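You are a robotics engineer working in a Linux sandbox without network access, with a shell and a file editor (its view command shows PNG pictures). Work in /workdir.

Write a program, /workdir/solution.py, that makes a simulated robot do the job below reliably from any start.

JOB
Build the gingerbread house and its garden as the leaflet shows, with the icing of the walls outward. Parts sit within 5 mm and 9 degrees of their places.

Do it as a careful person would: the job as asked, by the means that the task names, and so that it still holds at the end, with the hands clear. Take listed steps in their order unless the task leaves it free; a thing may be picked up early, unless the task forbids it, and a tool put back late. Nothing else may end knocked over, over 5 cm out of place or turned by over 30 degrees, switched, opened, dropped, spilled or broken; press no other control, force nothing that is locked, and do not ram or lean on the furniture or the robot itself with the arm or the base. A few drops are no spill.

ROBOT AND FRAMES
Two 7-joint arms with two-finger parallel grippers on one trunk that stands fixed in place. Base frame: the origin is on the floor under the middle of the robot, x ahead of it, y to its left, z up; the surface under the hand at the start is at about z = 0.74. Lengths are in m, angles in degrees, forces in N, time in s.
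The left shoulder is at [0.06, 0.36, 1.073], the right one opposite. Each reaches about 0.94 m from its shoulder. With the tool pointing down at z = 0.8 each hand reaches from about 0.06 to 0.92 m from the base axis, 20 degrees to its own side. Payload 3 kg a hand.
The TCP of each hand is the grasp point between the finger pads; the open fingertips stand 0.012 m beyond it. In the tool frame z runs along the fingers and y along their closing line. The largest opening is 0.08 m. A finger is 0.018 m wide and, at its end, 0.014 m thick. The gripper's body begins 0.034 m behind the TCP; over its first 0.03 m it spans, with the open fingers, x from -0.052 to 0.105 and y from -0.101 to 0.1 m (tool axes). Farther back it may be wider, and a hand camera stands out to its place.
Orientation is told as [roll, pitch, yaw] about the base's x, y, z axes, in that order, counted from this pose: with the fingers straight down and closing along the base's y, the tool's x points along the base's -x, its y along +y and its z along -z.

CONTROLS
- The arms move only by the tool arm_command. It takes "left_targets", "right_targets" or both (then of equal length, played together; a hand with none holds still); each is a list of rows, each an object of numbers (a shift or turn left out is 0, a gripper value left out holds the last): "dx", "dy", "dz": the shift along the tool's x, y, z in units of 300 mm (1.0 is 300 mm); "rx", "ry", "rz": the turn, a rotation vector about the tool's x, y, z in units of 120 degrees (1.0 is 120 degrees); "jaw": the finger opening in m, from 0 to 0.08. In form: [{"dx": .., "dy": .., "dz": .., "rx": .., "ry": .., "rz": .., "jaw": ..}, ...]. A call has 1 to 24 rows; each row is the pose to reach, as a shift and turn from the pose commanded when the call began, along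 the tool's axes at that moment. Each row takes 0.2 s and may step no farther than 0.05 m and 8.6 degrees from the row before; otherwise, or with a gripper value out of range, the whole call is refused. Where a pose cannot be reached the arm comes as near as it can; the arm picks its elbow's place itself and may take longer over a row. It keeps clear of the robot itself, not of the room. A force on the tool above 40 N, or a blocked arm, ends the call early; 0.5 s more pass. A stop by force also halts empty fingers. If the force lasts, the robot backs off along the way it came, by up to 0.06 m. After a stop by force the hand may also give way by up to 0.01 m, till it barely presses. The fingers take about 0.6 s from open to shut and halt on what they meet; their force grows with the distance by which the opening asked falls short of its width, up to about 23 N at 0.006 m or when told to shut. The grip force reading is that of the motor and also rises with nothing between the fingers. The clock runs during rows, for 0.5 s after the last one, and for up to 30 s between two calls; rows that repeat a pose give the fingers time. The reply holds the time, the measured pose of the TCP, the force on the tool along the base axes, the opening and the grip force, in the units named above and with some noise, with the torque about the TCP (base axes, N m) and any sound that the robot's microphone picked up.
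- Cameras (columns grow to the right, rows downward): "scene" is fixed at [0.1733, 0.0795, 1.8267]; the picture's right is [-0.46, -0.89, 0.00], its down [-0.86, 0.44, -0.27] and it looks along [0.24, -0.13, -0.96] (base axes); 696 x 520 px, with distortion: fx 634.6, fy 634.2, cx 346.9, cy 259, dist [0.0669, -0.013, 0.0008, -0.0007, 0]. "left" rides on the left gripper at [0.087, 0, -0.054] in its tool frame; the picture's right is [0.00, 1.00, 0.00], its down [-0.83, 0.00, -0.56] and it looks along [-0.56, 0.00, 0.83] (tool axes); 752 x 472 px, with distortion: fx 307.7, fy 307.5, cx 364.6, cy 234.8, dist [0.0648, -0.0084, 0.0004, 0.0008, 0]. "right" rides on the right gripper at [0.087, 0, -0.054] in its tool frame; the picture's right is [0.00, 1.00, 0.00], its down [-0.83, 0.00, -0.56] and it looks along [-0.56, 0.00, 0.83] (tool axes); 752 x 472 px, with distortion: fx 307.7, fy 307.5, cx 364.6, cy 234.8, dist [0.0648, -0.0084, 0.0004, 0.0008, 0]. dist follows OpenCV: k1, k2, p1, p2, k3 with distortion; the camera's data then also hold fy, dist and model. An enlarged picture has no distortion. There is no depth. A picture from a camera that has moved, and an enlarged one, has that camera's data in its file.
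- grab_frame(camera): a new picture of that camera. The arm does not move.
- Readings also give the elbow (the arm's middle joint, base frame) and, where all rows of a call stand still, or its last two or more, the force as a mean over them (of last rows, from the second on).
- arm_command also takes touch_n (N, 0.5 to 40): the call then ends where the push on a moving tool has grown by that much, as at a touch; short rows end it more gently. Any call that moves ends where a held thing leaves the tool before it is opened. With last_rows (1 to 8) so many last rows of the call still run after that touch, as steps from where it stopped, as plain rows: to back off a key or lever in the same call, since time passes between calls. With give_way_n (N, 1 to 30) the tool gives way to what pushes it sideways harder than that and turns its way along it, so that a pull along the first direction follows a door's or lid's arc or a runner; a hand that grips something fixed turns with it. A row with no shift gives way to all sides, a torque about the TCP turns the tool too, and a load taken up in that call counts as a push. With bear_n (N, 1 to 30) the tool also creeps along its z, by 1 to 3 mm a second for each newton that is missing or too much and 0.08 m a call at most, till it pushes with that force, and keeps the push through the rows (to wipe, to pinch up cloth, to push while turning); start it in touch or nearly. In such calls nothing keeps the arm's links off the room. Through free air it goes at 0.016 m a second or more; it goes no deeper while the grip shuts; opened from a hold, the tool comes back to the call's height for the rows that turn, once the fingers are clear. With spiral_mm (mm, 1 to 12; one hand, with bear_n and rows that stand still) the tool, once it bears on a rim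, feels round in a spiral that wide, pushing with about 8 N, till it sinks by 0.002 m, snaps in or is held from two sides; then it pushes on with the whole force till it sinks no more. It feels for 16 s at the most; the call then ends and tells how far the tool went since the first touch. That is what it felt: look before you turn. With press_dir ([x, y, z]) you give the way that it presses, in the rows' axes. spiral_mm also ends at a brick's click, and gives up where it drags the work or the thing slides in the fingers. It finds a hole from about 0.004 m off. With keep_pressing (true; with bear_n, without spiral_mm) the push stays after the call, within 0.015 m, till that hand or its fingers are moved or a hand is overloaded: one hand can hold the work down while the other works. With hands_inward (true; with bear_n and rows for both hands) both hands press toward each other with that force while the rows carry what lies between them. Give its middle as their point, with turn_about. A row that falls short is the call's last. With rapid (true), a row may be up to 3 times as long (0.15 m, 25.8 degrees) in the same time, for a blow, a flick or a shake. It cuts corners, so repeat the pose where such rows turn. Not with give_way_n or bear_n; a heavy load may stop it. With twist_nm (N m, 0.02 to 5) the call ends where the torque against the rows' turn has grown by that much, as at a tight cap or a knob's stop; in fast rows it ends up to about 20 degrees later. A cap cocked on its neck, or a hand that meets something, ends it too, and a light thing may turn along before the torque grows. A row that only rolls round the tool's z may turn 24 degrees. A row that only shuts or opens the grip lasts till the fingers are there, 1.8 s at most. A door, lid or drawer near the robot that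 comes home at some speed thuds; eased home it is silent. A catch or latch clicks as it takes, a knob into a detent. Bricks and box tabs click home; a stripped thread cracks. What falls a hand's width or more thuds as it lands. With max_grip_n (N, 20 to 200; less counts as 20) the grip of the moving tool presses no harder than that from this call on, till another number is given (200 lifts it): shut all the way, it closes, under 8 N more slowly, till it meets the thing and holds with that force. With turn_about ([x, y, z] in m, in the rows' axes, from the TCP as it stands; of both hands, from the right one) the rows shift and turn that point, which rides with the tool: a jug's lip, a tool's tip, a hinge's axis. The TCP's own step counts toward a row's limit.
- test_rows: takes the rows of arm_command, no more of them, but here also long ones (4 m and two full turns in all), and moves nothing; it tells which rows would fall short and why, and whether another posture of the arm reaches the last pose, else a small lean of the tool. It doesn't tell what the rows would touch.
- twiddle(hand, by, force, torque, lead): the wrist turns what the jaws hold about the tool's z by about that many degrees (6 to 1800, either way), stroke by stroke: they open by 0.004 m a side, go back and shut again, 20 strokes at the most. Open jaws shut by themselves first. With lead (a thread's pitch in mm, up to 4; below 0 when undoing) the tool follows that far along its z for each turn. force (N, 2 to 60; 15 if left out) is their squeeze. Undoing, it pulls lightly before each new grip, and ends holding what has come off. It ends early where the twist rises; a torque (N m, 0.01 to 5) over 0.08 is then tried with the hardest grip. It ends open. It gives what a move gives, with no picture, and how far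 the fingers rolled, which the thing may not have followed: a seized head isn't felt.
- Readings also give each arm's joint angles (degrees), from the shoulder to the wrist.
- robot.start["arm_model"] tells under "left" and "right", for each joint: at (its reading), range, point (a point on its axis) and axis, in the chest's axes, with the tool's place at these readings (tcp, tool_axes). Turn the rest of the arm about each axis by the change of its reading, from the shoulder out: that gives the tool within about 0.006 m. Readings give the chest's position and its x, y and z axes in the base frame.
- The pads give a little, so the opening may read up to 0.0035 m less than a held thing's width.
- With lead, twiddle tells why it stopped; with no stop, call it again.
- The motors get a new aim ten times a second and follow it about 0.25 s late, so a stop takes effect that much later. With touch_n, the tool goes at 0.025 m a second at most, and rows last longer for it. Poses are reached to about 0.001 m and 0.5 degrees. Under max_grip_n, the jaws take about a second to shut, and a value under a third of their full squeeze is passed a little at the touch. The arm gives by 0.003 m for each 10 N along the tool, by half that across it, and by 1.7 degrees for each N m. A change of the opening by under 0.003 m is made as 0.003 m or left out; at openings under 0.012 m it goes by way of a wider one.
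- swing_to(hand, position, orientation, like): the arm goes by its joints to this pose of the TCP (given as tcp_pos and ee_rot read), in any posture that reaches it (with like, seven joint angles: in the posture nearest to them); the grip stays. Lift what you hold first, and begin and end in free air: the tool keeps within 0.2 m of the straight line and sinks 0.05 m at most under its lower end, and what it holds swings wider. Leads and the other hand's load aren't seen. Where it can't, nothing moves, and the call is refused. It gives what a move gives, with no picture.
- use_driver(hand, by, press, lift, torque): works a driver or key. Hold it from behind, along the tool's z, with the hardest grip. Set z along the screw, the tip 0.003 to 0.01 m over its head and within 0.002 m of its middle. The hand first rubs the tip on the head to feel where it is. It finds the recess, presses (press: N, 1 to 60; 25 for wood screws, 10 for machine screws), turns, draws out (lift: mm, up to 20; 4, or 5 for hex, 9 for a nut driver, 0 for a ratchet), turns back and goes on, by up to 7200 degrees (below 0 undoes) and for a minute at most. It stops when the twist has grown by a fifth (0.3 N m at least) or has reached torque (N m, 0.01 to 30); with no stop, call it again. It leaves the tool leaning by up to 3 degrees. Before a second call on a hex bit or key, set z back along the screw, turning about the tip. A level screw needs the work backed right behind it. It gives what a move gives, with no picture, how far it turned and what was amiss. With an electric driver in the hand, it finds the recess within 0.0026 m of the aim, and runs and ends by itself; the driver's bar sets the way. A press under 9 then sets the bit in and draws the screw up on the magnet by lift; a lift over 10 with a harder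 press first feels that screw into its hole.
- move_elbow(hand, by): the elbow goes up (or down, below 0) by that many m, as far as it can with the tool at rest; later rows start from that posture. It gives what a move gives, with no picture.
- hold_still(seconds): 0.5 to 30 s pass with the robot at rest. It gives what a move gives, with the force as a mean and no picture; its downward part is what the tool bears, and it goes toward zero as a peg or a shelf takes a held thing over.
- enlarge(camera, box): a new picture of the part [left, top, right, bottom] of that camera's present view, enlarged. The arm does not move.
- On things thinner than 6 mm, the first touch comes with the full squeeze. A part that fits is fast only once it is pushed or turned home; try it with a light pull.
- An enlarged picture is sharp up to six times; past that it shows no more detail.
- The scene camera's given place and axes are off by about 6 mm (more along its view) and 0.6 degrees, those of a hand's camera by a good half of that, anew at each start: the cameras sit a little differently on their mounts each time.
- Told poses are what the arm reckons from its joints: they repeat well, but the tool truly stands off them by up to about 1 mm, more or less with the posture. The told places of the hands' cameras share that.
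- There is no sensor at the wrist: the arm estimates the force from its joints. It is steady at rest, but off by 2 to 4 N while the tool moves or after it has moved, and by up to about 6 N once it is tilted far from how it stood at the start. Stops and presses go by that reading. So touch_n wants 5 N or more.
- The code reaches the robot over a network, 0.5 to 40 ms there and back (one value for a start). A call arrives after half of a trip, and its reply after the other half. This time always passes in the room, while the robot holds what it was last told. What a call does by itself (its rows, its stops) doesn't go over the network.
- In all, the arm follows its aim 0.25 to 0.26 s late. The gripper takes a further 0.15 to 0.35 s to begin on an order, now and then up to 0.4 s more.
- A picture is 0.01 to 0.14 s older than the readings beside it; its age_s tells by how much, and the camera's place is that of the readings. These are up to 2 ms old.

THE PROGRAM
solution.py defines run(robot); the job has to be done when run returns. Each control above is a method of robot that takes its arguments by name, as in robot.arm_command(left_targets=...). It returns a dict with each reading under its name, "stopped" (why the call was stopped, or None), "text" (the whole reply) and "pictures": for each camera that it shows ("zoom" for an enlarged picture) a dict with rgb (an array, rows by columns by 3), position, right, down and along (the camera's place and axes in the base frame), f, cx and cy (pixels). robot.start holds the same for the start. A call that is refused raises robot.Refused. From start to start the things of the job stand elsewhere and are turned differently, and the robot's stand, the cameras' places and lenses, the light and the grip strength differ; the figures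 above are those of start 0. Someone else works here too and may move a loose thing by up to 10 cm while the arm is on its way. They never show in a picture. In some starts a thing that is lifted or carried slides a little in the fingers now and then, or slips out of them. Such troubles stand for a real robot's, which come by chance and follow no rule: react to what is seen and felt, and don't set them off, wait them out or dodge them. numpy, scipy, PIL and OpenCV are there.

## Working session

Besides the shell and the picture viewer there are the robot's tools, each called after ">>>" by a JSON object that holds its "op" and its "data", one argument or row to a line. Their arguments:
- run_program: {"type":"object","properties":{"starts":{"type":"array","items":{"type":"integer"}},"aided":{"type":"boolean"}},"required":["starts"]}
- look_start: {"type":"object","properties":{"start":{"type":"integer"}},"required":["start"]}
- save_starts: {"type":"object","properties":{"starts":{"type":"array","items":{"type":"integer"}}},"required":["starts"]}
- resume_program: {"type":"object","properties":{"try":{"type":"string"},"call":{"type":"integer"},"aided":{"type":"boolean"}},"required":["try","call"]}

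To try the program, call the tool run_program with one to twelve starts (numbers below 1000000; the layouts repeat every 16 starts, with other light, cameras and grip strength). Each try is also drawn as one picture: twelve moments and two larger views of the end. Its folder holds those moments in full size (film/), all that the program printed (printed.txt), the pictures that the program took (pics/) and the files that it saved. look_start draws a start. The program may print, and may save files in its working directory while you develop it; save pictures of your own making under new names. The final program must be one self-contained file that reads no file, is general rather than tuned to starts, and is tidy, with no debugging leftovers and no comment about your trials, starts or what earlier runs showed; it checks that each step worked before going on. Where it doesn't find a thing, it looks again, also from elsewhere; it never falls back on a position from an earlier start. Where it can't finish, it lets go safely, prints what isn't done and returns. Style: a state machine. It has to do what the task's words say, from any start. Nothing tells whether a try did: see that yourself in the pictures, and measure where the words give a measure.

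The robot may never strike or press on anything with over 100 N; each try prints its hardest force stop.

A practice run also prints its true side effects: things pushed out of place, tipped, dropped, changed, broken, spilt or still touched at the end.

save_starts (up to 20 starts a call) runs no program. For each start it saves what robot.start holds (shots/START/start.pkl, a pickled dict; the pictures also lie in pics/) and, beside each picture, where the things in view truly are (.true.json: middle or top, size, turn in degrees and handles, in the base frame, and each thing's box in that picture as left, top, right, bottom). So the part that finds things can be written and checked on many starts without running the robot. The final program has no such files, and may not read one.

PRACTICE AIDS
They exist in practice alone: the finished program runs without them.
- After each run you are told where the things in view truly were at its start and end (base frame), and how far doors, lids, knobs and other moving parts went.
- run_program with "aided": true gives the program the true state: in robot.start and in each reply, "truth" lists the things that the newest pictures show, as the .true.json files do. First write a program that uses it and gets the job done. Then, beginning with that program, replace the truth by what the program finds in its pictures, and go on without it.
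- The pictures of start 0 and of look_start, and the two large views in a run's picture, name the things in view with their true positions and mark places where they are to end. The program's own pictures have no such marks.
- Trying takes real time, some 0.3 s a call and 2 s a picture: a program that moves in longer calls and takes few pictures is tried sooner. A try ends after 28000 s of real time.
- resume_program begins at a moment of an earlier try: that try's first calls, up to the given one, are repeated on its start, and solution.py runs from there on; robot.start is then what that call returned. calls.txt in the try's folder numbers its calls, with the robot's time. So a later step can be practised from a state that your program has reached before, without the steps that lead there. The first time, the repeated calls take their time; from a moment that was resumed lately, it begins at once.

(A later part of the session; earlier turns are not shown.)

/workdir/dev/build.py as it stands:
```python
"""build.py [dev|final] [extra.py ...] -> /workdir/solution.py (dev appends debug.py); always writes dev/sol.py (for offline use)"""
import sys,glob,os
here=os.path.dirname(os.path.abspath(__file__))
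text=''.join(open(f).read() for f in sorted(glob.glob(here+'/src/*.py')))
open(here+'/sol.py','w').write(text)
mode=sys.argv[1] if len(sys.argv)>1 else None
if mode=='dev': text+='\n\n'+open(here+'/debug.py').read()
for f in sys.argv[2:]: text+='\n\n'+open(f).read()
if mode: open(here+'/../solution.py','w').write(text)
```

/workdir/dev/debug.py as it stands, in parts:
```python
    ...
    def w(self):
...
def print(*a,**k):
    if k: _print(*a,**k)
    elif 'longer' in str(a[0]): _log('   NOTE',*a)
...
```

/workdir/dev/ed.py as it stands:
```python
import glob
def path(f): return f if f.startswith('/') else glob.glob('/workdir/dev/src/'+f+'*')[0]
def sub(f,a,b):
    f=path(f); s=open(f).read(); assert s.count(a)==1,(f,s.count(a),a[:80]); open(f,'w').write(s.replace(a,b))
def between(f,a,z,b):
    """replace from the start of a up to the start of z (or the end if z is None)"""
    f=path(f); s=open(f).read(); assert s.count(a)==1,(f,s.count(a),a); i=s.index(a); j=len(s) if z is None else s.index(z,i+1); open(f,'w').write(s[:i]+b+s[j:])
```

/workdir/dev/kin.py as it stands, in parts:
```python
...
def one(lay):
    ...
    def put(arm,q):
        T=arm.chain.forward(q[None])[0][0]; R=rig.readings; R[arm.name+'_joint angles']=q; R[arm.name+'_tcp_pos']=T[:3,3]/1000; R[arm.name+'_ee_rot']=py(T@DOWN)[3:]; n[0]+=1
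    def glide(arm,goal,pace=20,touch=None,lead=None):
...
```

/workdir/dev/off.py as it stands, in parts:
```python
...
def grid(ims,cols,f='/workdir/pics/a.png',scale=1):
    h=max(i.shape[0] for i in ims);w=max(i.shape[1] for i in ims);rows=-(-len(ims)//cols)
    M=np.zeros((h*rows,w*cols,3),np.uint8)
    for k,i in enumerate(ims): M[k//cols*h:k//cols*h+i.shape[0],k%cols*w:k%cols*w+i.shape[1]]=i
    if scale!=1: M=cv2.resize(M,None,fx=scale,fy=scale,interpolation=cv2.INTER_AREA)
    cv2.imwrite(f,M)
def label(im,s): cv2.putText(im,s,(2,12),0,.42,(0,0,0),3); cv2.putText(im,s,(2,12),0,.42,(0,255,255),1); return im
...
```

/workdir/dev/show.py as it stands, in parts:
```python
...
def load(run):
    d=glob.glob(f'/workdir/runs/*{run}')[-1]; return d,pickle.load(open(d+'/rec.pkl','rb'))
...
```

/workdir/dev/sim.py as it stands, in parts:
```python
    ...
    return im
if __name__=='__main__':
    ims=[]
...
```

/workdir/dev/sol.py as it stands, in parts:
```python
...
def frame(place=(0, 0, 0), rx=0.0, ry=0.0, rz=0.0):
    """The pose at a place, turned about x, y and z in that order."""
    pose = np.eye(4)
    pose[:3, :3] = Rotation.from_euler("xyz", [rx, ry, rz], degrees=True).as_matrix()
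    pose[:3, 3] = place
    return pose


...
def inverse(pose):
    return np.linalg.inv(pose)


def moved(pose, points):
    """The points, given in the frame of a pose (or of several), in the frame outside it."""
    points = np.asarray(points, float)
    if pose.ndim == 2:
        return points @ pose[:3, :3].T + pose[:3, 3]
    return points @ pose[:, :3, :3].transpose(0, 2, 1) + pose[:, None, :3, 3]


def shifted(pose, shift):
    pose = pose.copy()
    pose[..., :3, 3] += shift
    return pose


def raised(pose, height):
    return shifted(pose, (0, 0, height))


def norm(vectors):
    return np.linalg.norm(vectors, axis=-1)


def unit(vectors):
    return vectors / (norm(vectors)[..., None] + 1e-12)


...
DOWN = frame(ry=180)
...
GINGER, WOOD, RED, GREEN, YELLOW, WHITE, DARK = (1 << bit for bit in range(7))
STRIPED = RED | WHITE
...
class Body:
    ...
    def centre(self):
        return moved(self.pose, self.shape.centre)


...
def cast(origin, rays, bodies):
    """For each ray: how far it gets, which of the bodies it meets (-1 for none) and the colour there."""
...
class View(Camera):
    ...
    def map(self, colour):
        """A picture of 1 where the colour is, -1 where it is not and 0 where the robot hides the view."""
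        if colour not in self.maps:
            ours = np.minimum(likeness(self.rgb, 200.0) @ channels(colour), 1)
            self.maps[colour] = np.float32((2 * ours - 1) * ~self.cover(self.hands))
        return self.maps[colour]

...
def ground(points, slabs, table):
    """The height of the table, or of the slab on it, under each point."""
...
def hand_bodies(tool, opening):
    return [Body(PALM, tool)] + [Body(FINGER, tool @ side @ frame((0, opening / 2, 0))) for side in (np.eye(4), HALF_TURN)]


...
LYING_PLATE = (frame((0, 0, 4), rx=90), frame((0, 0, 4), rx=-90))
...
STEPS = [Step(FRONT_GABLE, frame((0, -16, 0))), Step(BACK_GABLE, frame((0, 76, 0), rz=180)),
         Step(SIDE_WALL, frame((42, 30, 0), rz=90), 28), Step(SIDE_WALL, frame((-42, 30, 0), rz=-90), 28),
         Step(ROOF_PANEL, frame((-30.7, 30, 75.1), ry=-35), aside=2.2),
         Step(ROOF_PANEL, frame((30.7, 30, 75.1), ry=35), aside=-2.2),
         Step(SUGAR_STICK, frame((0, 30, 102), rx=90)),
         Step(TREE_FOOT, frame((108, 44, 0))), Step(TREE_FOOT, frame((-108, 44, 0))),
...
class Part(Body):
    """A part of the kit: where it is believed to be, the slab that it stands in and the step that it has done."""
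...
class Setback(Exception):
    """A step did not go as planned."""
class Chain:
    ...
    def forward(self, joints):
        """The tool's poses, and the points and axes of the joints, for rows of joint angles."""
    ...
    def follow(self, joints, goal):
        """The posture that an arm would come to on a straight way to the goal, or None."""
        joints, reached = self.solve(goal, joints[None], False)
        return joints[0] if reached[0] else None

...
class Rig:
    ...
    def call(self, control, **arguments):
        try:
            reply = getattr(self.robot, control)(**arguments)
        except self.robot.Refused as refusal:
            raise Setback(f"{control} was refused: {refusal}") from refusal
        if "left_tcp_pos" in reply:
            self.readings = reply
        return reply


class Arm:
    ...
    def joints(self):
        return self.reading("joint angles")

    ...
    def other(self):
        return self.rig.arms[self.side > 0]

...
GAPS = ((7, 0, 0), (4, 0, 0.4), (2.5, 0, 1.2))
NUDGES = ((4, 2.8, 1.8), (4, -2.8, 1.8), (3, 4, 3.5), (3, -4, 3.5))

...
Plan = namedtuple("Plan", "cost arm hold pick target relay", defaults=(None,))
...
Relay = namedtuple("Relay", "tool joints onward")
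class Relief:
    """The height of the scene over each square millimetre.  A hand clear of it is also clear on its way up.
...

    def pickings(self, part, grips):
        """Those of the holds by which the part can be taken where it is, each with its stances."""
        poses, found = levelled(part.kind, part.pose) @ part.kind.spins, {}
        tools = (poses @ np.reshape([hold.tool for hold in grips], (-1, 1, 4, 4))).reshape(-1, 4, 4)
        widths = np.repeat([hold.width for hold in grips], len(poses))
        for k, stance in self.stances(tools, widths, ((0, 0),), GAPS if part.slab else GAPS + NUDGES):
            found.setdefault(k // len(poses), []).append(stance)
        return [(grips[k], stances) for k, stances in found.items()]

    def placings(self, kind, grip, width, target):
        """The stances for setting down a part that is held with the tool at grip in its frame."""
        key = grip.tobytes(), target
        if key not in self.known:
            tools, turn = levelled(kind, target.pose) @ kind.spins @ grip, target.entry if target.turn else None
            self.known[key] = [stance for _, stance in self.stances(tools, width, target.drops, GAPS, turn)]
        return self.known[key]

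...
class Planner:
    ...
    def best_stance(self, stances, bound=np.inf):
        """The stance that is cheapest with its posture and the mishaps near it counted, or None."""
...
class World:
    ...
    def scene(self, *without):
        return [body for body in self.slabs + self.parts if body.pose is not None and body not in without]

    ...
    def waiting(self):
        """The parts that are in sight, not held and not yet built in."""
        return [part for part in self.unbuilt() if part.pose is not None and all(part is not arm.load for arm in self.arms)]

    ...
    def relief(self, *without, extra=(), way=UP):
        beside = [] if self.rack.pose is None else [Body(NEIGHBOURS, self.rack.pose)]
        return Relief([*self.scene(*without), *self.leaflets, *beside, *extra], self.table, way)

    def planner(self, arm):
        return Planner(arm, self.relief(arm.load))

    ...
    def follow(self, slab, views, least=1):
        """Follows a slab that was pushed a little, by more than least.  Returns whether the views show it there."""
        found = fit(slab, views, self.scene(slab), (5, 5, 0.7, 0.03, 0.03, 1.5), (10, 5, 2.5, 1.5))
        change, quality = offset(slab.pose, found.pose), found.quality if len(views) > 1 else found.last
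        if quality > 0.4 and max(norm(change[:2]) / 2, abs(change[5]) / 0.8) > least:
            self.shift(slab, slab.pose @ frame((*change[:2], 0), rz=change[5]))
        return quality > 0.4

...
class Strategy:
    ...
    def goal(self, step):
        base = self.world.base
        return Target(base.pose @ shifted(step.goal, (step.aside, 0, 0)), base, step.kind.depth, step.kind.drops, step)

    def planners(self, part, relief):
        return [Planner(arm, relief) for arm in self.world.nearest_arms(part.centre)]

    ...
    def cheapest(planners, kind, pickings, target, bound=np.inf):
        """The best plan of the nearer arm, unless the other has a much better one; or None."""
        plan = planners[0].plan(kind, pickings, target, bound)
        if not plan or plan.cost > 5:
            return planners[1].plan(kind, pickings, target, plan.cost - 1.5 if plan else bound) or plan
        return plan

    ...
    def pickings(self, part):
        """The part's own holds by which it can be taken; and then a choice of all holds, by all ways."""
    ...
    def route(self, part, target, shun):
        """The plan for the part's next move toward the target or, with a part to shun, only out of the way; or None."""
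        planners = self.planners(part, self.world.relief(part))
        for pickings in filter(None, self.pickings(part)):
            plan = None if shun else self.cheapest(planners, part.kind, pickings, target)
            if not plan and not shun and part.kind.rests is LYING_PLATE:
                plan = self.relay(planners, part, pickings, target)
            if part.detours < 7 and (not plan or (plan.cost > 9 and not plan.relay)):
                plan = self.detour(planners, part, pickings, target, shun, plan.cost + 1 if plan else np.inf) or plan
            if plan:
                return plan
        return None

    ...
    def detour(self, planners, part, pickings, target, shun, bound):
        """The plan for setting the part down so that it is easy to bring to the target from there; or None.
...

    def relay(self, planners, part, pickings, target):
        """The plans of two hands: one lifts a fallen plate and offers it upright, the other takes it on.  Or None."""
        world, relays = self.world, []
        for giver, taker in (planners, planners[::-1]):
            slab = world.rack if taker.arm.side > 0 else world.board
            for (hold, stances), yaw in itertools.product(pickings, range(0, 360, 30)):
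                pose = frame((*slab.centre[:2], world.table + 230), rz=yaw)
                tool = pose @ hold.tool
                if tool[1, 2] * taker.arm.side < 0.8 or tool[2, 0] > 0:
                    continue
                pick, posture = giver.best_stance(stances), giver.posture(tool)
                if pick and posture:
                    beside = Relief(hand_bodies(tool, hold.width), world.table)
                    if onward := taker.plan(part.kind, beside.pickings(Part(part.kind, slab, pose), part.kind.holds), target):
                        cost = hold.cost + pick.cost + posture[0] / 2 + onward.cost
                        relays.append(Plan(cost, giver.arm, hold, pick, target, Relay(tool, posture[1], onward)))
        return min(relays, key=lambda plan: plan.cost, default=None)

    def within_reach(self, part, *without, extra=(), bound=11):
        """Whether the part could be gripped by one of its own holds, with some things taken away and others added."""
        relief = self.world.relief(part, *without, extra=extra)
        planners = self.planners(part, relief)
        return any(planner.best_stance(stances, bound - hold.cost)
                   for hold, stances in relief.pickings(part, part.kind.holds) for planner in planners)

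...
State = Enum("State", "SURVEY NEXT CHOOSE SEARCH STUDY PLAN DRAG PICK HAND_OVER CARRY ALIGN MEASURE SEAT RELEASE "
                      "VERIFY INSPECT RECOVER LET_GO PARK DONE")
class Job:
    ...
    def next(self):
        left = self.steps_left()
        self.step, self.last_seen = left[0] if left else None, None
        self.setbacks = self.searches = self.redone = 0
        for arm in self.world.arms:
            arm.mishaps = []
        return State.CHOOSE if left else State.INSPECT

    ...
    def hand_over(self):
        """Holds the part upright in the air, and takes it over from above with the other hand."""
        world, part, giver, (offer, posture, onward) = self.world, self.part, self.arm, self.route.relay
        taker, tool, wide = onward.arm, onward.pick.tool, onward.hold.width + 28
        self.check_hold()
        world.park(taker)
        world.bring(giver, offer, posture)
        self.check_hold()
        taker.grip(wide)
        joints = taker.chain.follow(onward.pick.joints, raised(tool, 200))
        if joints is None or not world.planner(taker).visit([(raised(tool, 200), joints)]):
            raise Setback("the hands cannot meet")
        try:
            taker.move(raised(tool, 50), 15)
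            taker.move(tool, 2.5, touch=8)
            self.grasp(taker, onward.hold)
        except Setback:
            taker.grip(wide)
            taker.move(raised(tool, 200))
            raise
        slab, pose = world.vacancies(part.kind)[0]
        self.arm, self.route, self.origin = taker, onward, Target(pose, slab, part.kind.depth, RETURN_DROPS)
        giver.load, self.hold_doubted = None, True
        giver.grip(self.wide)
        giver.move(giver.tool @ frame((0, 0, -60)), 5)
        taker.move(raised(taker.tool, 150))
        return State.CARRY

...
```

```bash
cd /workdir/dev; cp -r src src_bak11; cat > drop.py <<'EOF'
"""offline drop simulator + logical executor: python drop.py SEED COUNT [kinds]"""
from sim import *
import mujoco,copy,io,contextlib
def setarm(arm,joints):
    T=arm.chain.forward(joints[None])[0][0]; r=arm.rig.readings
    r[arm.name+'_joint angles']=list(joints); r[arm.name+'_tcp_pos']=list((T[:3,3]-arm.shift)/1000)
    r[arm.name+'_ee_rot']=list(Rotation.from_matrix((T@DOWN)[:3,:3]).as_euler('xyz',degrees=True))
def settle(w,free,vel=None,T=1.6):
    ms=[];bs=[]
    def body(b,dyn):
        g=''
        for c in b.shape.pieces:
            ms.append(f'<mesh name="m{len(ms)}" vertex="{" ".join(f"{v:.5f}" for v in (c/1000).ravel())}"/>'); g+=f'<geom type="mesh" mesh="m{len(ms)-1}"/>'
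        q=Rotation.from_matrix(b.pose[:3,:3]).as_quat()[[3,0,1,2]]
        bs.append(f'<body pos="{" ".join(map(str,b.pose[:3,3]/1000))}" quat="{" ".join(map(str,q))}">{"<freejoint/>" if dyn else ""}{g}</body>')
    for b in free: body(b,1)
    for b in w.scene(*free)+w.leaflets: body(b,0)
    m=mujoco.MjModel.from_xml_string(f'<mujoco><option timestep="0.001" cone="elliptic"/><default><geom condim="6" friction="0.6 0.003 0.0003" solref="0.004 0.8" density="700"/></default><asset>{"".join(ms)}</asset><worldbody><geom type="plane" size="2 2 .1" pos="0 0 {w.table/1000}"/>{"".join(bs)}</worldbody></mujoco>')
    d=mujoco.MjData(m)
    if vel is not None: d.qvel[:6]=vel
    for k in range(8):
        mujoco.mj_step(m,d,400)
        if np.abs(d.qvel).max()<0.02: break
    for i,b in enumerate(free):
        q=d.qpos[7*i:7*i+7]; P=frame(q[:3]*1000); P[:3,:3]=Rotation.from_quat(q[[4,5,6,3]]).as_matrix(); b.pose=P
def loose(w,p,r=110): return [p]+[o for o in w.waiting() if o is not p and not o.slab and norm((o.centre-p.centre)[:2])<r]
class Logic(Job):
    def __init__(self,j): self.__dict__=j.__dict__; self.trace=[]; self.surveyed=True
    def study(self): return State.PLAN if self.setbacks<self.PATIENCE else State.PARK
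    def search(self): self.trace.append('LOST'); return State.PARK
    def drag(self):
        p=self.part; d=self.strategy.drag(p); p.detours+=1
        if not d: raise Setback('nodrag')
        self.trace.append(f'drag{"" if p is self.needed else "("+p.kind.name[:5]+")"}{norm(d.shift):.0f}'); self.setbacks+=1
        for k in range(3): p.pose=raised(shifted(p.pose,d.shift*.3),0.5); settle(self.world,loose(self.world,p))
        return State.CHOOSE
    def pick(self):
        p,r=self.part,self.route; t=r.target
        self.trace.append(f'{"relay" if r.relay else "goal" if t.step else "hole" if t.slab else "lay"}{"" if p is self.needed else "("+p.kind.name[:5]+")"}{"" if any(r.hold is h for h in p.kind.holds) else "*"}:{r.cost:.0f}')
        p.pose,p.slab,p.step=t.pose,t.slab,t.step; self.last=r
        if t.step: return State.NEXT
        p.detours+=1
        if not t.slab: p.pose=raised(p.pose,1); settle(self.world,loose(self.world,p))
        return State.CHOOSE
    def recover(self): return State.CHOOSE
    def one(self):
        state=self.next()
        while state not in (State.NEXT,State.PARK):
            try: state=getattr(self,state.name.lower())()
            except Setback as e:
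                self.setbacks+=1; self.trace.append('!'+str(e)[:14].replace(' ','_')); state=State.CHOOSE
                if len(self.trace)>3 and len(set(self.trace[-4:]))==1: return False
        return state is State.NEXT
def fresh(lay):
    j=Logic(world(lay)); j.world.rig.readings=dict(j.world.rig.readings); j.world.table=j.world.base.pose[2,3]-20
    for p in j.world.parts:
        if p.pose is None: p.pose=j.world.board.pose@frame((0,110,0))@p.kind.rests[0]
    return j
def snap(w): return [(p.pose.copy(),p.slab and w.slabs.index(p.slab)+1,p.step and [s is p.step for s in STEPS].index(True)+1) for p in w.parts]
def restore(lay,s):
    j=fresh(lay); w=j.world
    for p,(P,sl,st) in zip(w.parts,s): p.pose,p.slab,p.step=P.copy(),w.slabs[sl-1] if sl else None,STEPS[st-1] if st else None
    return j
def nominal(lay):
    f=f'/workdir/dev/nom/{lay}.pkl'
    if os.path.exists(f): return pickle.load(open(f,'rb'))
    j=fresh(lay); w=j.world; out=[]
    for k in range(20):
        ok=j.one(); r=getattr(j,'last',None); p=j.part
        if not ok: print('nominal failed',lay,k,j.trace); p=j.needed; p.pose,p.slab,p.step=j.strategy.goal(j.step).pose,w.base,j.step; out.append(None); continue
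        a=r.arm; keep=dict(w.rig.readings); a.load,a.held=p,inverse(r.hold.tool); pl=w.planner(a)
        st=pl.best_stance(pl.relief.placings(p.kind,r.hold.tool,r.hold.width,r.target)); path=None
        if st:
            j0=a.chain.follow(r.pick.joints,raised(r.pick.tool,25)); j1=a.chain.follow(st.joints,raised(st.tool,r.target.depth+20))
            setarm(a.other,w.planner(a.other).posture(frame((350,540*a.other.side,1120),rz=20*a.other.side)@DOWN)[1])
            way=j0 is not None and j1 is not None and pl.way(j0,j1)
            if way: path=a.chain.forward(np.vstack([np.linspace(j0,way[1],5),np.linspace(way[1],way[2],30),np.linspace(way[2],j1,5)]))[0]@a.held
        a.load=None; w.rig.readings=keep; out.append(path is not None and (w.parts.index(p),path,snap(w)) or None)
    print(lay,*j.trace,flush=True); os.makedirs('/workdir/dev/nom',exist_ok=True); pickle.dump(out,open(f,'wb')); return out
def case(seed,steps=range(20)):
    rnd=np.random.default_rng(seed)
    while True:
        lay=int(rnd.integers(16)); k=int(rnd.choice(list(steps))); n=nominal(lay)[k]
        if n: break
    i,path,s=n; j=restore(lay,s); w=j.world; p=w.parts[i]; u=int(rnd.integers(len(path)-1))
    p.pose,p.slab,p.step=path[u],None,None; v=(path[u+1]-path[u])[:3,3]; v=unit(v)*rnd.uniform(0,.2)
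    settle(w,loose(w,p,170),np.r_[v,rnd.normal(size=3)*2.5]); return j,lay,k,p
def where(w,p):
    on=[n for n in('base','rack','board') if ground(p.marks,[getattr(w,n)],0.).any()]
    return f'{"/".join(on) or "table"} z{p.centre[2]-w.table:.0f} b{moved(inverse(w.base.pose),p.centre)[:2].round().astype(int).tolist()}'.replace(', ',',')
def go(seed,steps=range(20)):
    j,lay,k,p=case(seed,steps); t=time.time(); s=where(j.world,p); ok=j.one()
    print(f'{seed} {"ok" if ok else "FAIL"} L{lay} s{k} {p.kind.name.replace(" ","_")} {s} [{time.time()-t:.0f}s]',*j.trace[:12],flush=True)
if __name__=='__main__':
    if sys.argv[1]=='nom':
        for lay in range(int(sys.argv[2]),16,2): nominal(lay)
    elif sys.argv[1]=='seeds':
        for s in sys.argv[2:]: go(int(s))
    else:
        for seed in range(int(sys.argv[1]),int(sys.argv[2]),2): go(seed)
EOF
python - <<'EOF'
from ed import *
sub('65','''            plan = None if shun else self.cheapest(planners, part.kind, pickings, target)
            if not plan and not shun and part.kind.rests is LYING_PLATE:
                plan = self.relay(planners, part, pickings, target)
''','''            plan = None if shun else self.cheapest(planners, part.kind, pickings, target)
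            if not shun and not part.slab and part.kind.depth > 10 and (not plan or plan.cost > 6):
                plan = self.relay(planners, part, pickings, target, plan.cost if plan else np.inf) or plan
''')
between('65','    def relay(self','    def within_reach','''    def relay(self, planners, part, pickings, target, bound):
        """The plans of two hands: one lifts a fallen part and offers it upright, the other takes it on.  Or None."""
        world, best = self.world, None
        for giver, taker in (planners, planners[::-1]):
            slab = world.rack if taker.arm.side > 0 else world.board
            for (hold, stances), yaw in itertools.product(pickings, range(0, 360, 30)):
                pose = frame((*slab.centre[:2], world.table + 230), rz=yaw)
                tool = pose @ hold.tool
                if tool[1, 2] * taker.arm.side < 0.8 or tool[2, 0] > 0 or hold.cost + stances[0].cost >= bound:
                    continue
                pick, posture = giver.best_stance(stances), giver.posture(tool)
                if pick and posture:
                    cost = hold.cost + pick.cost + posture[0] / 2
                    beside = Relief(hand_bodies(tool, hold.width), world.table)
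                    takings = beside.pickings(Part(part.kind, slab, pose), part.kind.holds, WIDE_GAPS)
                    if onward := taker.plan(part.kind, takings, target, bound - cost):
                        bound = cost + onward.cost
                        best = Plan(bound, giver.arm, hold, pick, target, Relay(tool, posture[1], onward))
        return best

''')
sub('60','''NUDGES = (''','''WIDE_GAPS = ((14, 0, 0), (9, 0, 1.5))
NUDGES = (''')
sub('60','def pickings(self, part, grips):','def pickings(self, part, grips, gaps=None):')
sub('60','GAPS if part.slab else GAPS + NUDGES)','gaps or (GAPS if part.slab else GAPS + NUDGES))')
sub('70','onward.hold.width + 28','onward.hold.width + 2 * onward.pick.gap')
EOF
python build.py; (python drop.py nom 0 > nom0.txt 2>&1 & python drop.py nom 1 > nom1.txt 2>&1; wait); cat nom0.txt nom1.txt | sed 's/goal://g' | cut -c1-200
```

```text
Still running in the background as job /tmp/bash_jobs.1000/57fd9fc3cf1d (pid 11638).
```

```bash
cd /workdir; cat dev/src/30_vision.py
```

```text
# --------------------------------------------------------------------------------------- vision

def likeness(rgb, white=None):
    """How much each pixel looks like each of the seven colours, from 0 to 1.

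    Unless it is told how bright white is, white is judged against the rest of its row.
    """
    hue, sat, val = np.moveaxis(cv2.cvtColor(rgb / np.float32(255), cv2.COLOR_RGB2HSV), -1, 0)
    dull = 0.33 if white else np.clip(0.75 * sat.max(-1, keepdims=True), 0.33, 0.45)
    white = white or np.maximum(rgb.min(-1).max(-1, keepdims=True), 110)
    hue = (hue + 60) % 360 - 60
    lit = ramp(val, 0.04, 0.1)
    pale = rgb.min(-1) / white
    past_red = ramp(hue - np.minimum(5 + 14 * val, 12), -2.5, 2.5)
    past_ginger = ramp(hue - 15 * sat - 12 * val, 7.5, 13)
    past_wood = ramp(hue + 30 * sat, 56, 62) * ramp(hue + 15 * sat, 42, 47)
    past_yellow = ramp(hue, 65, 85)
    return np.stack([past_red * (1 - past_ginger) * ramp(sat, 0.3, 0.5) * lit,
                     past_ginger * (1 - past_wood) * ramp(sat, 0.2, 0.32) * ramp(val, 0.08, 0.2),
                     (1 - past_red) * ramp(hue, -25, -15) * ramp(sat, 0.22, 0.42) * ramp(val, 0.08, 0.18),
                     past_yellow * ramp(hue, 185, 165) * ramp(sat, 0.15, 0.3) * lit,
                     past_wood * (1 - past_yellow) * ramp(sat, 0.25, 0.4) * ramp(val, 0.09, 0.17),
                     ramp(pale, 0.42, 0.68) * ramp(sat, dull, dull - 0.13),
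                     ramp(pale, 0.62, 0.36)], -1).astype(np.float32)


def channels(colour):
    """The seven flags of a colour, or of each of several."""
    return (np.asarray(colour)[..., None] >> np.arange(7) & 1).astype(np.float32)


def in_glare(body, colour, behind):
    """The colours, with that of wood added to ginger on a body that faces the light, unless wood lies behind."""
    faces_up = abs(body.pose[2, np.argmin(np.ptp(body.shape.corners, axis=0))]) > 0.6
    return colour | WOOD * (faces_up & (colour == GINGER) & (behind != WOOD))


def cast(origin, rays, bodies):
    """For each ray: how far it gets, which of the bodies it meets (-1 for none) and the colour there."""
    reach, which, colour = np.full(len(rays), np.inf), np.full(len(rays), -1), np.zeros(len(rays), int)
    for index, body in enumerate(bodies):
        near = np.flatnonzero(norm(np.cross(rays, body.centre - origin)) < body.shape.radius)
        if not near.size:
            continue
        start, ways = moved(inverse(body.pose), origin), rays[near] @ body.pose[:3, :3]
        for planes, paint in zip(body.shape.planes, body.shape.colours):
            enter, leave = crossing(planes, start, ways)
            hit = (enter < leave) & (enter > 10) & (enter < reach[near])
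            reach[near[hit]], which[near[hit]], colour[near[hit]] = enter[hit], index, paint
    return reach, which, colour


def crossing(planes, starts, ways):
    """Where lines enter and leave a convex piece."""
    slope = ways @ planes[:, :3].T + 1e-9
    reach = -(starts @ planes[:, :3].T + planes[:, 3]) / slope
    return np.where(slope < 0, reach, -np.inf).max(-1), np.where(slope > 0, reach, np.inf).min(-1)


Edges = namedtuple("Edges", "point seen normal pixel expected")


class Camera:
    """A camera at a pose, with the lens told in one of its pictures and the hands that may stand in its view."""

    def __init__(self, picture, pose, hands):
        self.pose, self.hands = pose, hands
        self.focus = np.array([picture["f"], picture.get("fy", picture["f"])])
        self.middle = np.array([picture["cx"], picture["cy"]]) - 0.5
        self.lens = np.array(picture.get("dist", np.zeros(5)))[:4]
        self.size = np.array(picture["rgb"].shape[1::-1])

    @property
    def origin(self):
        return self.pose[:3, 3]

    def project(self, points):
        """The pixels of points, and whether they lie in the picture."""
        local = moved(inverse(self.pose), points).astype(np.float32)
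        depth = np.maximum(local[..., 2], 1)
        x, y = np.clip(local[..., 0] / depth, -1.6, 1.6), np.clip(local[..., 1] / depth, -1.6, 1.6)
        k1, k2, p1, p2 = self.lens.astype(np.float32)
        rr = x * x + y * y
        swell = 1 + rr * (k1 + k2 * rr)
        u = (x * swell + 2 * p1 * x * y + p2 * (rr + 2 * x * x)) * self.focus[0] + self.middle[0]
        v = (y * swell + 2 * p2 * x * y + p1 * (rr + 2 * y * y)) * self.focus[1] + self.middle[1]
        inside = (u > 0) & (v > 0) & (u < self.size[0] - 1) & (v < self.size[1] - 1) & (local[..., 2] > 10)
        return np.stack([u, v], -1).astype(np.float32), inside

    def sees(self, points, scene, margin=2.0):
        """Whether each point lies in the picture with nothing before it."""
        reach = cast(self.origin, unit(points - self.origin), scene + self.hands)[0]
        return self.project(points)[1] & (reach > norm(points - self.origin) - margin)

    def outline(self, body, scene):
        """The samples of the body's rim that stand out against what lies behind them."""
        rim, turn = body.shape.rim, body.pose[:3, :3]
        facing = np.einsum("sfk,sk->sf", rim.faces, moved(inverse(body.pose), self.origin) - rim.point) > 0
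        index = np.flatnonzero(facing[:, 0] != facing[:, 1])
        points, tangents = moved(body.pose, rim.point[index]), rim.tangent[index] @ turn.T
        normals = unit(np.cross(tangents, points - self.origin))
        normals *= np.sign((normals * (rim.outward[index] @ turn.T)).sum(1))[:, None]
        depth = norm(points - self.origin)
        aside = np.maximum(0.8, 1.5 * depth / self.focus[0])[:, None] * normals
        reach, which, behind = (values.reshape(2, -1) for values in cast(
            self.origin, unit(np.vstack([points - aside, points + aside]) - self.origin), [body] + scene + self.hands))
        colour = rim.colour[index] & ~behind[1]
        good = ((which[0] == 0) & (reach[1] > depth - 4) & (colour > 0) & self.project(points)[1]
                & (np.abs((tangents * unit(points - self.origin)).sum(1)) < 0.94))
        weight, colour = np.where(colour == rim.colour[index], 1, 0.5), in_glare(body, colour, behind[1])
        return index[good], points[good], tangents[good], normals[good], colour[good], weight[good]

    def information(self, body, scene, point):
        """What a picture would tell about the body's shift and turn at a point, as the inverse of a covariance."""
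        index, points, _, normals, _, weight = self.outline(body, scene)
        slopes = np.c_[normals, np.radians(np.cross(points - point, normals))]
        return slopes.T * weight @ slopes * min(0.3, 20 / max(len(index), 1)) / 0.5 ** 2


class View(Camera):
    """A camera with its picture."""

    def __init__(self, picture, pose, hands, gain):
        super().__init__(picture, pose, hands)
        self.rgb = cv2.GaussianBlur(picture["rgb"].astype(np.float32), (0, 0), 0.6) * np.float32(gain)
        self.maps = {}

    def sample(self, image, points):
        """The image at a two-dimensional array of points, and whether each lies in it."""
        pixels, inside = self.project(points)
        return cv2.remap(image, pixels, None, cv2.INTER_LINEAR), inside

    def tint(self, points):
        """The colour cast at points that should be white."""
        rgb, inside = self.sample(self.rgb, points[None])
        white = np.median(rgb[inside], 0)
        return white / white.mean()

    def cover(self, bodies, colour=-1):
        """The pixels that the bodies, or their pieces of one colour, take up."""
        mask = np.zeros(self.rgb.shape[:2], np.uint8)
        for body in bodies:
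            for corners in itertools.compress(body.shape.pieces, body.shape.colours & colour):
                pixels, inside = self.project(moved(body.pose, np.linspace(corners, corners.mean(0), 3).reshape(-1, 3)))
                if inside.any():
                    cv2.fillConvexPoly(mask, cv2.convexHull(np.int32(pixels + 0.5)), 1)
        return cv2.dilate(mask, np.ones((5, 5))) > 0

    def map(self, colour):
        """A picture of 1 where the colour is, -1 where it is not and 0 where the robot hides the view."""
        if colour not in self.maps:
            ours = np.minimum(likeness(self.rgb, 200.0) @ channels(colour), 1)
            self.maps[colour] = np.float32((2 * ours - 1) * ~self.cover(self.hands))
        return self.maps[colour]

    def edges(self, body, scene, reach):
        """Looks across the body's outline, as far as reach, for the steps where its colour ends."""
        index, points, tangents, normals, colour, weight = self.outline(body, scene)
        if len(index) < 4:
            return None
        pixel = np.median(norm(points - self.origin)) / self.focus[0]
        step = max(0.7 * pixel, reach / 12)
        across = np.arange(-int(reach / step) - 6, int(reach / step) + 7) * step
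        rgb, inside = self.sample(self.rgb, points[:, None] + across[:, None] * normals[:, None])
        ours = np.minimum((likeness(rgb) * channels(colour)[:, None]).sum(-1), 1)
        ours = ndimage.grey_closing(ours, size=(1, int(3 / step) | 1))
        drop = ndimage.correlate1d(ours, np.array([1, 1, 1, 0, -1, -1, -1]) / 3)[:, 5:-5]
        rows = np.arange(len(index))[:, None]
        best = np.argmax(drop * (1 - 0.35 * (across[5:-5] / (reach + step)) ** 2), 1)[:, None]
        window = rgb[rows, best + np.arange(11)]
        change = unit(window[:, 1:4].mean(1) - window[:, 7:10].mean(1))
        slope = np.einsum("stk,sk->st", window[:, :-2] - window[:, 2:], change)
        peak = 2 + np.argmax(slope[:, 2:7], 1)[:, None]
        before, at, after = slope[rows, peak + (-1, 0, 1)].T
        fine = np.clip(0.5 * (before - after) / np.minimum(before - 2 * at + after, -1e-3), -1, 1)
        shift = across[(best + peak + 1)[:, 0]] + fine * step
        found = (drop[rows, best][:, 0] > 0.3) & inside[rows, best + 5][:, 0]
        seen = (points + shift[:, None] * normals)[found]
        return Edges(body.shape.rim.point[index[found]], seen, unit(np.cross(tangents[found], seen - self.origin)),
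                     pixel, weight.sum())

    def fill(self, body, scene):
        """The share of the body's visible area that has its colour, and the share of the body that is visible.

        In glare, yellow looks like wood too.
        """
        points = moved(body.pose, body.shape.core)
        rays = unit(points - self.origin)
        _, which, colour = cast(self.origin, rays, [body] + scene + self.hands)
        trays = [other for other in scene if other.shape.colours[0] == WOOD]
        colour = in_glare(body, colour, cast(self.origin, rays, trays)[2])
        rgb, inside = self.sample(self.rgb, points[None])
        shown = inside[0] & (which == 0)
        ours = np.minimum((likeness(rgb, 170.0)[0] * channels(colour | WOOD * (colour == YELLOW))).sum(-1), 1)
        return ours[shown].sum() / max(shown.sum(), 1), shown.mean()

    def streaks(self, lines, scene):
        """For each row of points: how much it runs along something white and thin that stands out a little."""
        pixels = self.focus[0] / norm(lines.mean((0, 1)) - self.origin)
        disc = cv2.getStructuringElement(cv2.MORPH_ELLIPSE, (int(7 * pixels) | 1,) * 2)
        grey = np.log(self.rgb.mean(-1) + 20)
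        fine = cv2.morphologyEx(grey, cv2.MORPH_CLOSE, disc) - cv2.morphologyEx(grey, cv2.MORPH_OPEN, disc)
        strength = np.sqrt(np.clip(self.sample(cv2.blur(fine, (int(2 * pixels) | 1,) * 2), lines)[0], 0, 0.2))
        shown = self.sees(lines.reshape(-1, 3), scene).reshape(strength.shape)
        return (strength * shown * (2 + self.sample(self.map(WHITE), lines)[0])).mean(1)

    def icing(self, wall, scene):
        """Evidence that the -y face of a wall is the iced one; below zero where it is seen to be plain."""
        points = moved(wall.pose, WALL_FACE)
        squarely = ramp(angle(self.origin - wall.centre, -wall.pose[:3, 1]), 78, 60)
        blue = self.sample(self.rgb, points[None])[0][0, self.sees(points, scene), 2]
        return squarely * (blue.size and ((blue > 1.8 * np.median(blue) + 6).sum() - 0.025 * blue.size))


Fit = namedtuple("Fit", "pose quality last support covariance")
FREE = (10, 10, 10, 20, 20, 20)
SLIDING = (10, 10, 0.01, 0.02, 0.02, 5)


def fit(body, views, scene, spread=FREE, reaches=(5, 3, 2, 1.5), axes=None):
    """Moves the body's outline onto the edges in the views.

    spread is how far it may shift along and turn about the given axes (else its own).  The result's quality,
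    from 0 to 1, tells how well all views agree with it, and last the same for the last view alone.
    """
    axes = shifted(body.pose, body.centre - body.pose[:3, 3]) if axes is None else axes
    start, count = inverse(axes) @ body.pose, len(views)
    prior = np.r_[spread, np.repeat([0.7] * (count - 1) + [0.15], 3)] ** -2.0
    state, information = np.zeros(6 + 3 * count), np.diag(prior)

    def as_seen(k):
        return Body(body.shape, axes @ shifted(twist(state[:6]), state[6 + 3 * k:9 + 3 * k]) @ start)

    def misses(k, edges):
        points = moved(as_seen(k).pose, edges.point)
        return points, ((points - edges.seen) * edges.normal).sum(1)

    found = {}
    for reach in reaches:
        found = {k: edges for k, view in enumerate(views) if (edges := view.edges(as_seen(k), scene, reach))}
        for tolerance in np.array([0.6, 0.35, 0.2, 0.2]) * reach:
            information, pull = np.diag(prior), -prior * state
            for k, edges in found.items():
                points, miss = misses(k, edges)
                normals = edges.normal @ axes[:3, :3]
                slopes = np.zeros((len(miss), len(state)))
                slopes[:, :3] = slopes[:, 6 + 3 * k:9 + 3 * k] = normals
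                slopes[:, 3:6] = np.radians(np.cross(moved(inverse(axes), points) - state[:3], normals))
                weight = 1 / (1 + (miss / max(tolerance, 0.6 * edges.pixel)) ** 2) ** 1.5
                weight *= min(1, 60 / edges.expected) / (0.15 + 0.4 * edges.pixel) ** 2
                information += slopes.T * weight @ slopes
                pull -= slopes.T * weight @ miss
            state += np.linalg.solve(information, pull)
    scores = np.zeros((count, 3))
    for k, edges in found.items():
        support = ramp(np.abs(misses(k, edges)[1]) / (0.3 + 0.7 * edges.pixel), 2, 1).sum()
        fill, shown = views[k].fill(as_seen(k), scene)
        scores[k] = *np.multiply((min(support / edges.expected, 1), support), ramp(fill, 0.1, 0.75)), shown
    quality = scores[:, 0] @ scores[:, 2] / max(scores[:, 2].sum(), 0.25)
    return Fit(axes @ twist(state[:6]) @ start, quality, scores[-1, 0], scores[:, 1].sum(), inverse(information)[:6, :6])


def fit_either(body, views, scene, tight, loose, margin, axes=None):
    """The fit within the tight spread, unless one within the loose spread is better by the margin."""
    near = fit(body, views, scene, tight, (2.5, 1.5), axes)
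    far = fit(body, views, scene, loose, (8, 5, 3, 2, 1.5), axes)
    return far if far.quality > near.quality + margin else near


def plan_view(views, colour, xs, ys, z):
    """What the views show of a colour on a level, as an array over (y, x) from -1 to 1; 0 where none sees it."""
    points = np.stack(np.broadcast_arrays(xs[None, :], ys[:, None], z), -1)
    values = np.array([view.sample(view.map(colour), points)[0] for view in views])
    return np.float32(values.sum(0) / np.maximum((values != 0).sum(0), 1))


def match_template(views, colour, z, template, area, step, yaws, count=1):
    """The best places and turns, as (score, pose), of a template on a level: a function of x and y to weights."""
    xs, ys = np.arange(*area[0], step), np.arange(*area[1], step)
    top = plan_view(views, colour, xs, ys, z)
    x, y = np.meshgrid(*[np.arange(-int(230 / step), int(230 / step) + 1) * step] * 2)
    best, turn = np.full(top.shape, -1, np.float32), np.zeros(top.shape)
    for yaw in yaws:
        cos, sin = np.cos(np.radians(yaw)), np.sin(np.radians(yaw))
        weights = np.float32(template(cos * x + sin * y, cos * y - sin * x))
        score = cv2.filter2D(top, -1, weights / np.abs(weights).sum(), borderType=cv2.BORDER_CONSTANT)
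        turn[score > best] = yaw
        best = np.maximum(best, score)
    peaks = []
    for _ in range(count):
        row, column = np.unravel_index(np.argmax(best), best.shape)
        peaks.append((best[row, column], frame((xs[column], ys[row], z), rz=turn[row, column])))
        best[np.hypot(xs - xs[column], ys[:, None] - ys[row]) < 200] = -1
    return peaks


def slab_template(shape):
    """Weights for the top of a slab: for its face, against a band round it and against its holes."""
    def weights(x, y):
        beyond = np.maximum(np.abs(x) - shape.corners[:, 0].max(), np.abs(y) - shape.corners[:, 1].max())
        result = np.select([beyond < -20, beyond < 0, beyond < 16], [0.25, 1.0, -1.0])
        for hole in shape.holes:
            (x0, y0, _), (x1, y1, _) = hole.min(0), hole.max(0)
            result[(x > x0) & (x < x1) & (y > y0) & (y < y1)] = -4
        return result
    return weights


def leaflet_template(x, y):
    """Weights for the foot of a leaflet that leans toward +y."""
    return np.select([(np.abs(x) < 205) & (y > 0) & (y < 30), (np.abs(x) < 228) & (y > -22) & (y < 8)], [1.0, -1.0])


def calibrate(shots, base):
    """The errors of the cameras' mounts, the offsets of the arms and the pose of the base.

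    Each shot is (arm number, pose of the camera as told, fit of the base in its picture).
    """
    jitter = np.diag([0.35, 0.35, 0.35, 0.06, 0.06, 0.06]) ** 2
    whiten = [np.linalg.cholesky(np.linalg.inv(2 * found.covariance + jitter)).T for _, _, found in shots]
    spread = np.array([4, 4, 5, 0.6, 0.6, 0.6] * 2 + [1.0] * 6 + [50, 50, 1.0, 20])

    def unpack(x):
        return twist(x[:12].reshape(2, 6)), x[12:18].reshape(2, 3), base @ frame(x[18:21], rz=x[21])

    def errors(x):
        mounts, shifts, pose = unpack(x)
        misses = [weight @ offset(found.pose, told @ inverse(shifted(told @ mounts[arm], shifts[arm])) @ pose)
                  for (arm, told, found), weight in zip(shots, whiten)]
        return np.concatenate(misses + [x / spread])

    return unpack(least_squares(errors, np.zeros(22), loss="soft_l1", f_scale=2.0).x)
```

```bash
cd /workdir/dev; cat nom0.txt nom1.txt | sed 's/goal://g' | cut -c1-200; ls nom; ps aux | grep drop.py | head
```

```text
0 drag(sugar)144 1 1 1 1 1 1 4 1 1 2 2 1 2 2 6 6 5 5 3 6
2 1 1 1 1 1 1 4 1 1 2 2 relay:5 2 2 6 lay:4 6 lay:4 lay:10 3 6 3 5
4 1 1 1 2 1 2 5 1 2 2 2 6 3 3 6 6 4 6 3 9
6 0 1 1 1 1 1 5 1 1 2 2 relay:6 2 2 7 6 3 3 3 5
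8 1 1 1 1 1 2 6 1 1 2 2 3 2 2 6 6 3 3 3 4
10 1 1 1 2 1 1 4 1 1 lay(red g):8 2 2 3 2 2 6 6 3 4 3 5
1 1 1 1 2 1 2 lay(lolli):5 5 1 3 2 2 relay:6 3 4 lay:6 6 6 5 lay:5 4 3 9
3 1 1 1 2 1 2 5 1 2 2 2 relay:9 3 3 6 6 4 5 3 6
5 1 lay(sugar):4 1 1 1 lay(lolli):5 1 2 4 2 2 2 2 relay:7 3 3 6 6 5 7 4 4
7 1 1 1 1 1 2 lay(lolli):5 5 1 2 2 2 relay:6 2 3 9 lay:8 7 lay:8 3 lay:10 lay:5 4 3 4
9 1 1 2 1 2 1 5 1 3 2 2 relay:6 3 3 6 6 4 3 3 6
0.pkl
1.pkl
10.pkl
2.pkl
3.pkl
4.pkl
5.pkl
6.pkl
7.pkl
8.pkl
9.pkl
agent    11711  0.0  0.0   4320  2656 ?        S    01:41   0:00 grep drop.py
```

```bash
cd /workdir/dev; python - <<'EOF'
from ed import *
between('65','            plan = None if shun else self.cheapest(planners, part.kind, pickings, target)','            if plan:\n                return plan','''            plan = None if shun else self.cheapest(planners, part.kind, pickings, target)
            if not plan or plan.cost > 9:
                if part.kind.depth > 10 and not (shun or part.slab):
                    plan = self.relay(planners, part, pickings, target, plan.cost if plan else np.inf) or plan
                if part.detours < 7 and (part.pegged or not (plan and plan.relay)):
                    plan = self.detour(planners, part, pickings, target, shun, plan.cost + 1 if plan else np.inf) or plan
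''')
sub('65','cost = hold.cost + pick.cost + posture[0] / 2\n','cost = 3 + hold.cost + pick.cost + posture[0] / 2\n')
EOF
sleep 200; cat nom0.txt nom1.txt | sed 's/goal://g' | cut -c1-200 | grep -E '^(1[1-5]|nom|Tra)'; ps aux | grep -c "drop.py nom"
```

```text
12 1 1 1 1 1 2 lay(lolli):5 4 1 1 2 2 relay:6 2 2 6 8 lay:7 3 3 3 4
14 1 1 1 1 1 2 5 1 2 2 2 relay:7 2 5 6 7 3 lay:7 4 3 3
11 1 1 1 1 1 1 4 1 1 2 2 relay:6 2 2 6 7 lay:8 3 3 3 5
13 1 1 1 2 2 1 lay(lolli):5 4 1 1 2 2 relay:6 2 2 7 6 7 6 3 4
15 1 1 1 2 1 1 4 1 2 2 2 relay:7 3 2 7 6 5 lay:7 3 3 5
1
```

```bash
cd /workdir/dev; python build.py; export OMP_NUM_THREADS=1 OPENBLAS_NUM_THREADS=1; (timeout 560 python drop.py 0 400 > d0.txt 2>&1 & timeout 560 python drop.py 1 400 > d1.txt 2>&1; wait); cat d0.txt d1.txt | sort -n | cut -c1-190
```

```text
0 ok L13 s12 candy_cane base z25 b[84,-85] [6s] lay(candy):5 goal:2
1 ok L7 s10 upper_tree_half rack z22 b[-194,32] [31s] drag48 lay:5 relay:10
2 ok L13 s5 roof_panel board z29 b[375,47] [3s] goal:1
3 FAIL L12 s1 back_gable rack z13 b[-246,176] [81s] !nodrag !nodrag !nodrag !nodrag
4 ok L11 s18 fence base z15 b[100,-126] [8s] lay*:7 goal:3
5 ok L10 s16 green_gumdrop table z10 b[138,-149] [3s] goal:3
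6 ok L7 s10 upper_tree_half rack z56 b[-222,51] [1s] goal:2
7 ok L15 s12 candy_cane table z5 b[-38,-153] [2s] goal:3
8 ok L11 s6 sugar_stick board z25 b[-254,30] [1s] goal:6
9 ok L6 s17 red_gumdrop base z30 b[21,-89] [2s] goal:5
10 ok L12 s19 fence rack z42 b[-301,-95] [1s] goal:4
11 FAIL L2 s2 side_wall base z24 b[43,33] [146s] !nodrag !nodrag !nodrag !nodrag
12 ok L9 s5 roof_panel base z95 b[55,32] [2s] goal:1
13 ok L14 s17 red_gumdrop base z29 b[46,-63] [38s] lay*:7 lay:5 goal:4
14 ok L2 s16 green_gumdrop base z29 b[34,-39] [20s] drag64 lay:9 goal:3
15 ok L14 s13 candy_cane base z15 b[149,-15] [23s] drag144 relay:13
16 ok L8 s11 lollipop table z10 b[-178,0] [17s] lay*:7 goal:4
17 ok L11 s16 green_gumdrop board z28 b[-394,36] [2s] goal:3
18 ok L14 s7 lower_tree_half rack z22 b[-185,4] [2s] goal:2
19 ok L9 s8 lower_tree_half rack z22 b[76,243] [5s] relay:9
20 ok L14 s5 roof_panel board z35 b[233,14] [17s] goal:2
21 ok L4 s15 green_gumdrop board z27 b[294,25] [19s] lay:4 goal:6
22 ok L12 s7 lower_tree_half base z17 b[137,118] [3s] goal:1
23 ok L0 s13 candy_cane table z7 b[158,3] [23s] drag128 relay:12
24 ok L6 s6 sugar_stick base z19 b[156,17] [2s] goal:4
25 ok L8 s3 side_wall base z24 b[-56,31] [28s] drag80 relay:8
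26 ok L13 s9 upper_tree_half base z24 b[-33,107] [5s] goal:2
27 ok L0 s13 candy_cane board z24 b[251,-27] [4s] goal*:8
28 ok L10 s17 red_gumdrop base z29 b[118,-72] [8s] lay:10 goal:3
29 ok L14 s1 back_gable base z23 b[-8,111] [2s] relay:5
30 ok L1 s4 roof_panel base z106 b[-6,49] [1s] goal:3
31 ok L8 s18 fence base/rack z24 b[128,115] [2s] goal:3
32 FAIL L14 s3 side_wall base z53 b[-64,35] [141s] !nodrag !nodrag !nodrag !nodrag
33 ok L14 s8 lower_tree_half rack z22 b[-203,-41] [3s] relay:8
34 FAIL L1 s0 front_gable rack z62 b[-255,3] [81s] !nodrag !nodrag !nodrag !nodrag
35 ok L1 s6 sugar_stick base z124 b[0,19] [2s] goal:4
36 ok L6 s3 side_wall base/rack z23 b[-164,40] [15s] drag96 relay:7
37 ok L2 s14 red_gumdrop base z29 b[98,-5] [34s] drag(red g)96 lay(red g):8 goal:6
38 ok L3 s9 upper_tree_half base/rack z23 b[-164,16] [3s] goal:2
39 ok L15 s10 upper_tree_half rack z22 b[-338,45] [2s] relay:9
40 ok L8 s14 red_gumdrop table z10 b[3,-150] [5s] goal:6
41 ok L10 s19 fence base z42 b[-111,-75] [3s] goal*:5
42 ok L1 s15 green_gumdrop base z29 b[98,-5] [44s] drag(green)96 lay(green):9 goal:6
43 ok L8 s13 candy_cane board z14 b[-4,-205] [6s] relay*:12
44 ok L10 s2 side_wall base z24 b[119,19] [23s] lay(side ):6 drag(lolli)112 goal:1
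45 ok L11 s10 upper_tree_half base z24 b[105,-73] [12s] lay*:12 relay:9
46 ok L8 s18 fence rack z22 b[-23,217] [2s] goal:3
47 ok L1 s14 red_gumdrop table z9 b[166,12] [17s] lay:6 lay:8 goal:6
48 ok L2 s7 lower_tree_half base z24 b[-119,-66] [14s] lay(lower)*:8 goal:1
50 ok L12 s15 green_gumdrop table z9 b[180,-30] [12s] lay:7 goal:7
52 ok L15 s12 candy_cane board z17 b[188,-52] [2s] goal:3
54 ok L4 s4 roof_panel board z31 b[263,130] [2s] goal:1
56 ok L5 s14 red_gumdrop base z30 b[-24,90] [13s] lay(red g):9 goal:6
58 ok L8 s6 sugar_stick base z27 b[26,-130] [3s] goal:4
60 ok L2 s6 sugar_stick board z24 b[208,4] [2s] goal:7
62 ok L7 s12 candy_cane base z25 b[75,-49] [7s] lay(candy):11 goal:3
64 ok L8 s18 fence table z15 b[107,-133] [5s] lay*:13 goal:3
66 ok L15 s18 fence rack z22 b[-176,-118] [2s] goal:3
68 ok L7 s9 upper_tree_half table z6 b[-12,144] [6s] goal:2
70 ok L10 s7 lower_tree_half base/rack z24 b[-159,47] [5s] goal:1
72 ok L15 s16 green_gumdrop table z9 b[193,-86] [11s] lay:10 lay:10 goal:3
```

```bash
cd /workdir/dev; cat > rend.py <<'EOF'
from drop import *
COL={GINGER:(30,80,160),WOOD:(120,170,210),RED:(0,0,255),GREEN:(0,200,0),YELLOW:(0,230,255),WHITE:(230,230,230),STRIPED:(200,120,255),0:(60,60,60),DARK:(20,20,20)}
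def render(bodies,c,yaw,slant=50,r=110,n=260,hi=None):
    d=frame(ry=-slant,rz=yaw)[:3,:3]; fw=-d[:,2]; right=-d[:,1]; down=-d[:,0]; o=c-600*fw
    u,v=np.meshgrid(*[np.linspace(-r,r,n)]*2); rays=unit((600*fw+u[...,None]*right+v[...,None]*down).reshape(-1,3))
    reach,which,col=cast(o,rays,bodies); reach=np.where(which<0,(740-o[2])/rays[:,2],reach)
    P=(o+rays*reach[:,None]).reshape(n,n,3); N=unit(np.cross(np.gradient(P,axis=0),np.gradient(P,axis=1)))
    sh=.45+.55*np.abs(N@unit(np.array([.3,.5,.8]))); im=np.array([COL[k] if w>=0 else (90,90,90) for k,w in zip(col,which)],float)
    if hi is not None: im[which==bodies.index(hi)]=(255,160,60)
    return np.uint8(im.reshape(n,n,3)*sh[...,None])
if __name__=='__main__':
    ims=[]
    for s in sys.argv[1:]:
        j,lay,k,p=case(int(s)); w=j.world
        ims+=[label(render(w.scene()+w.leaflets,p.centre,yaw,sl,hi=p),f'{s} y{yaw}') for yaw,sl in((0,0.1),(30,55),(-100,55))]
    grid(ims,6)
EOF
export OMP_NUM_THREADS=1 OPENBLAS_NUM_THREADS=1; python rend.py 3 11 32 34
sed -i 's/if len(self.trace)>3 and len(set(self.trace\[-4:\]))==1/if len(self.trace)>1 and len(set(self.trace[-2:]))==1/' drop.py
mkdir -p snap; cp sol.py drop.py sim.py off.py snap/; cd snap; nohup python drop.py 74 700 > ../d0b.txt 2>&1 &
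nohup python drop.py 49 700 > ../d1b.txt 2>&1 &
```

```text
(no output)
```

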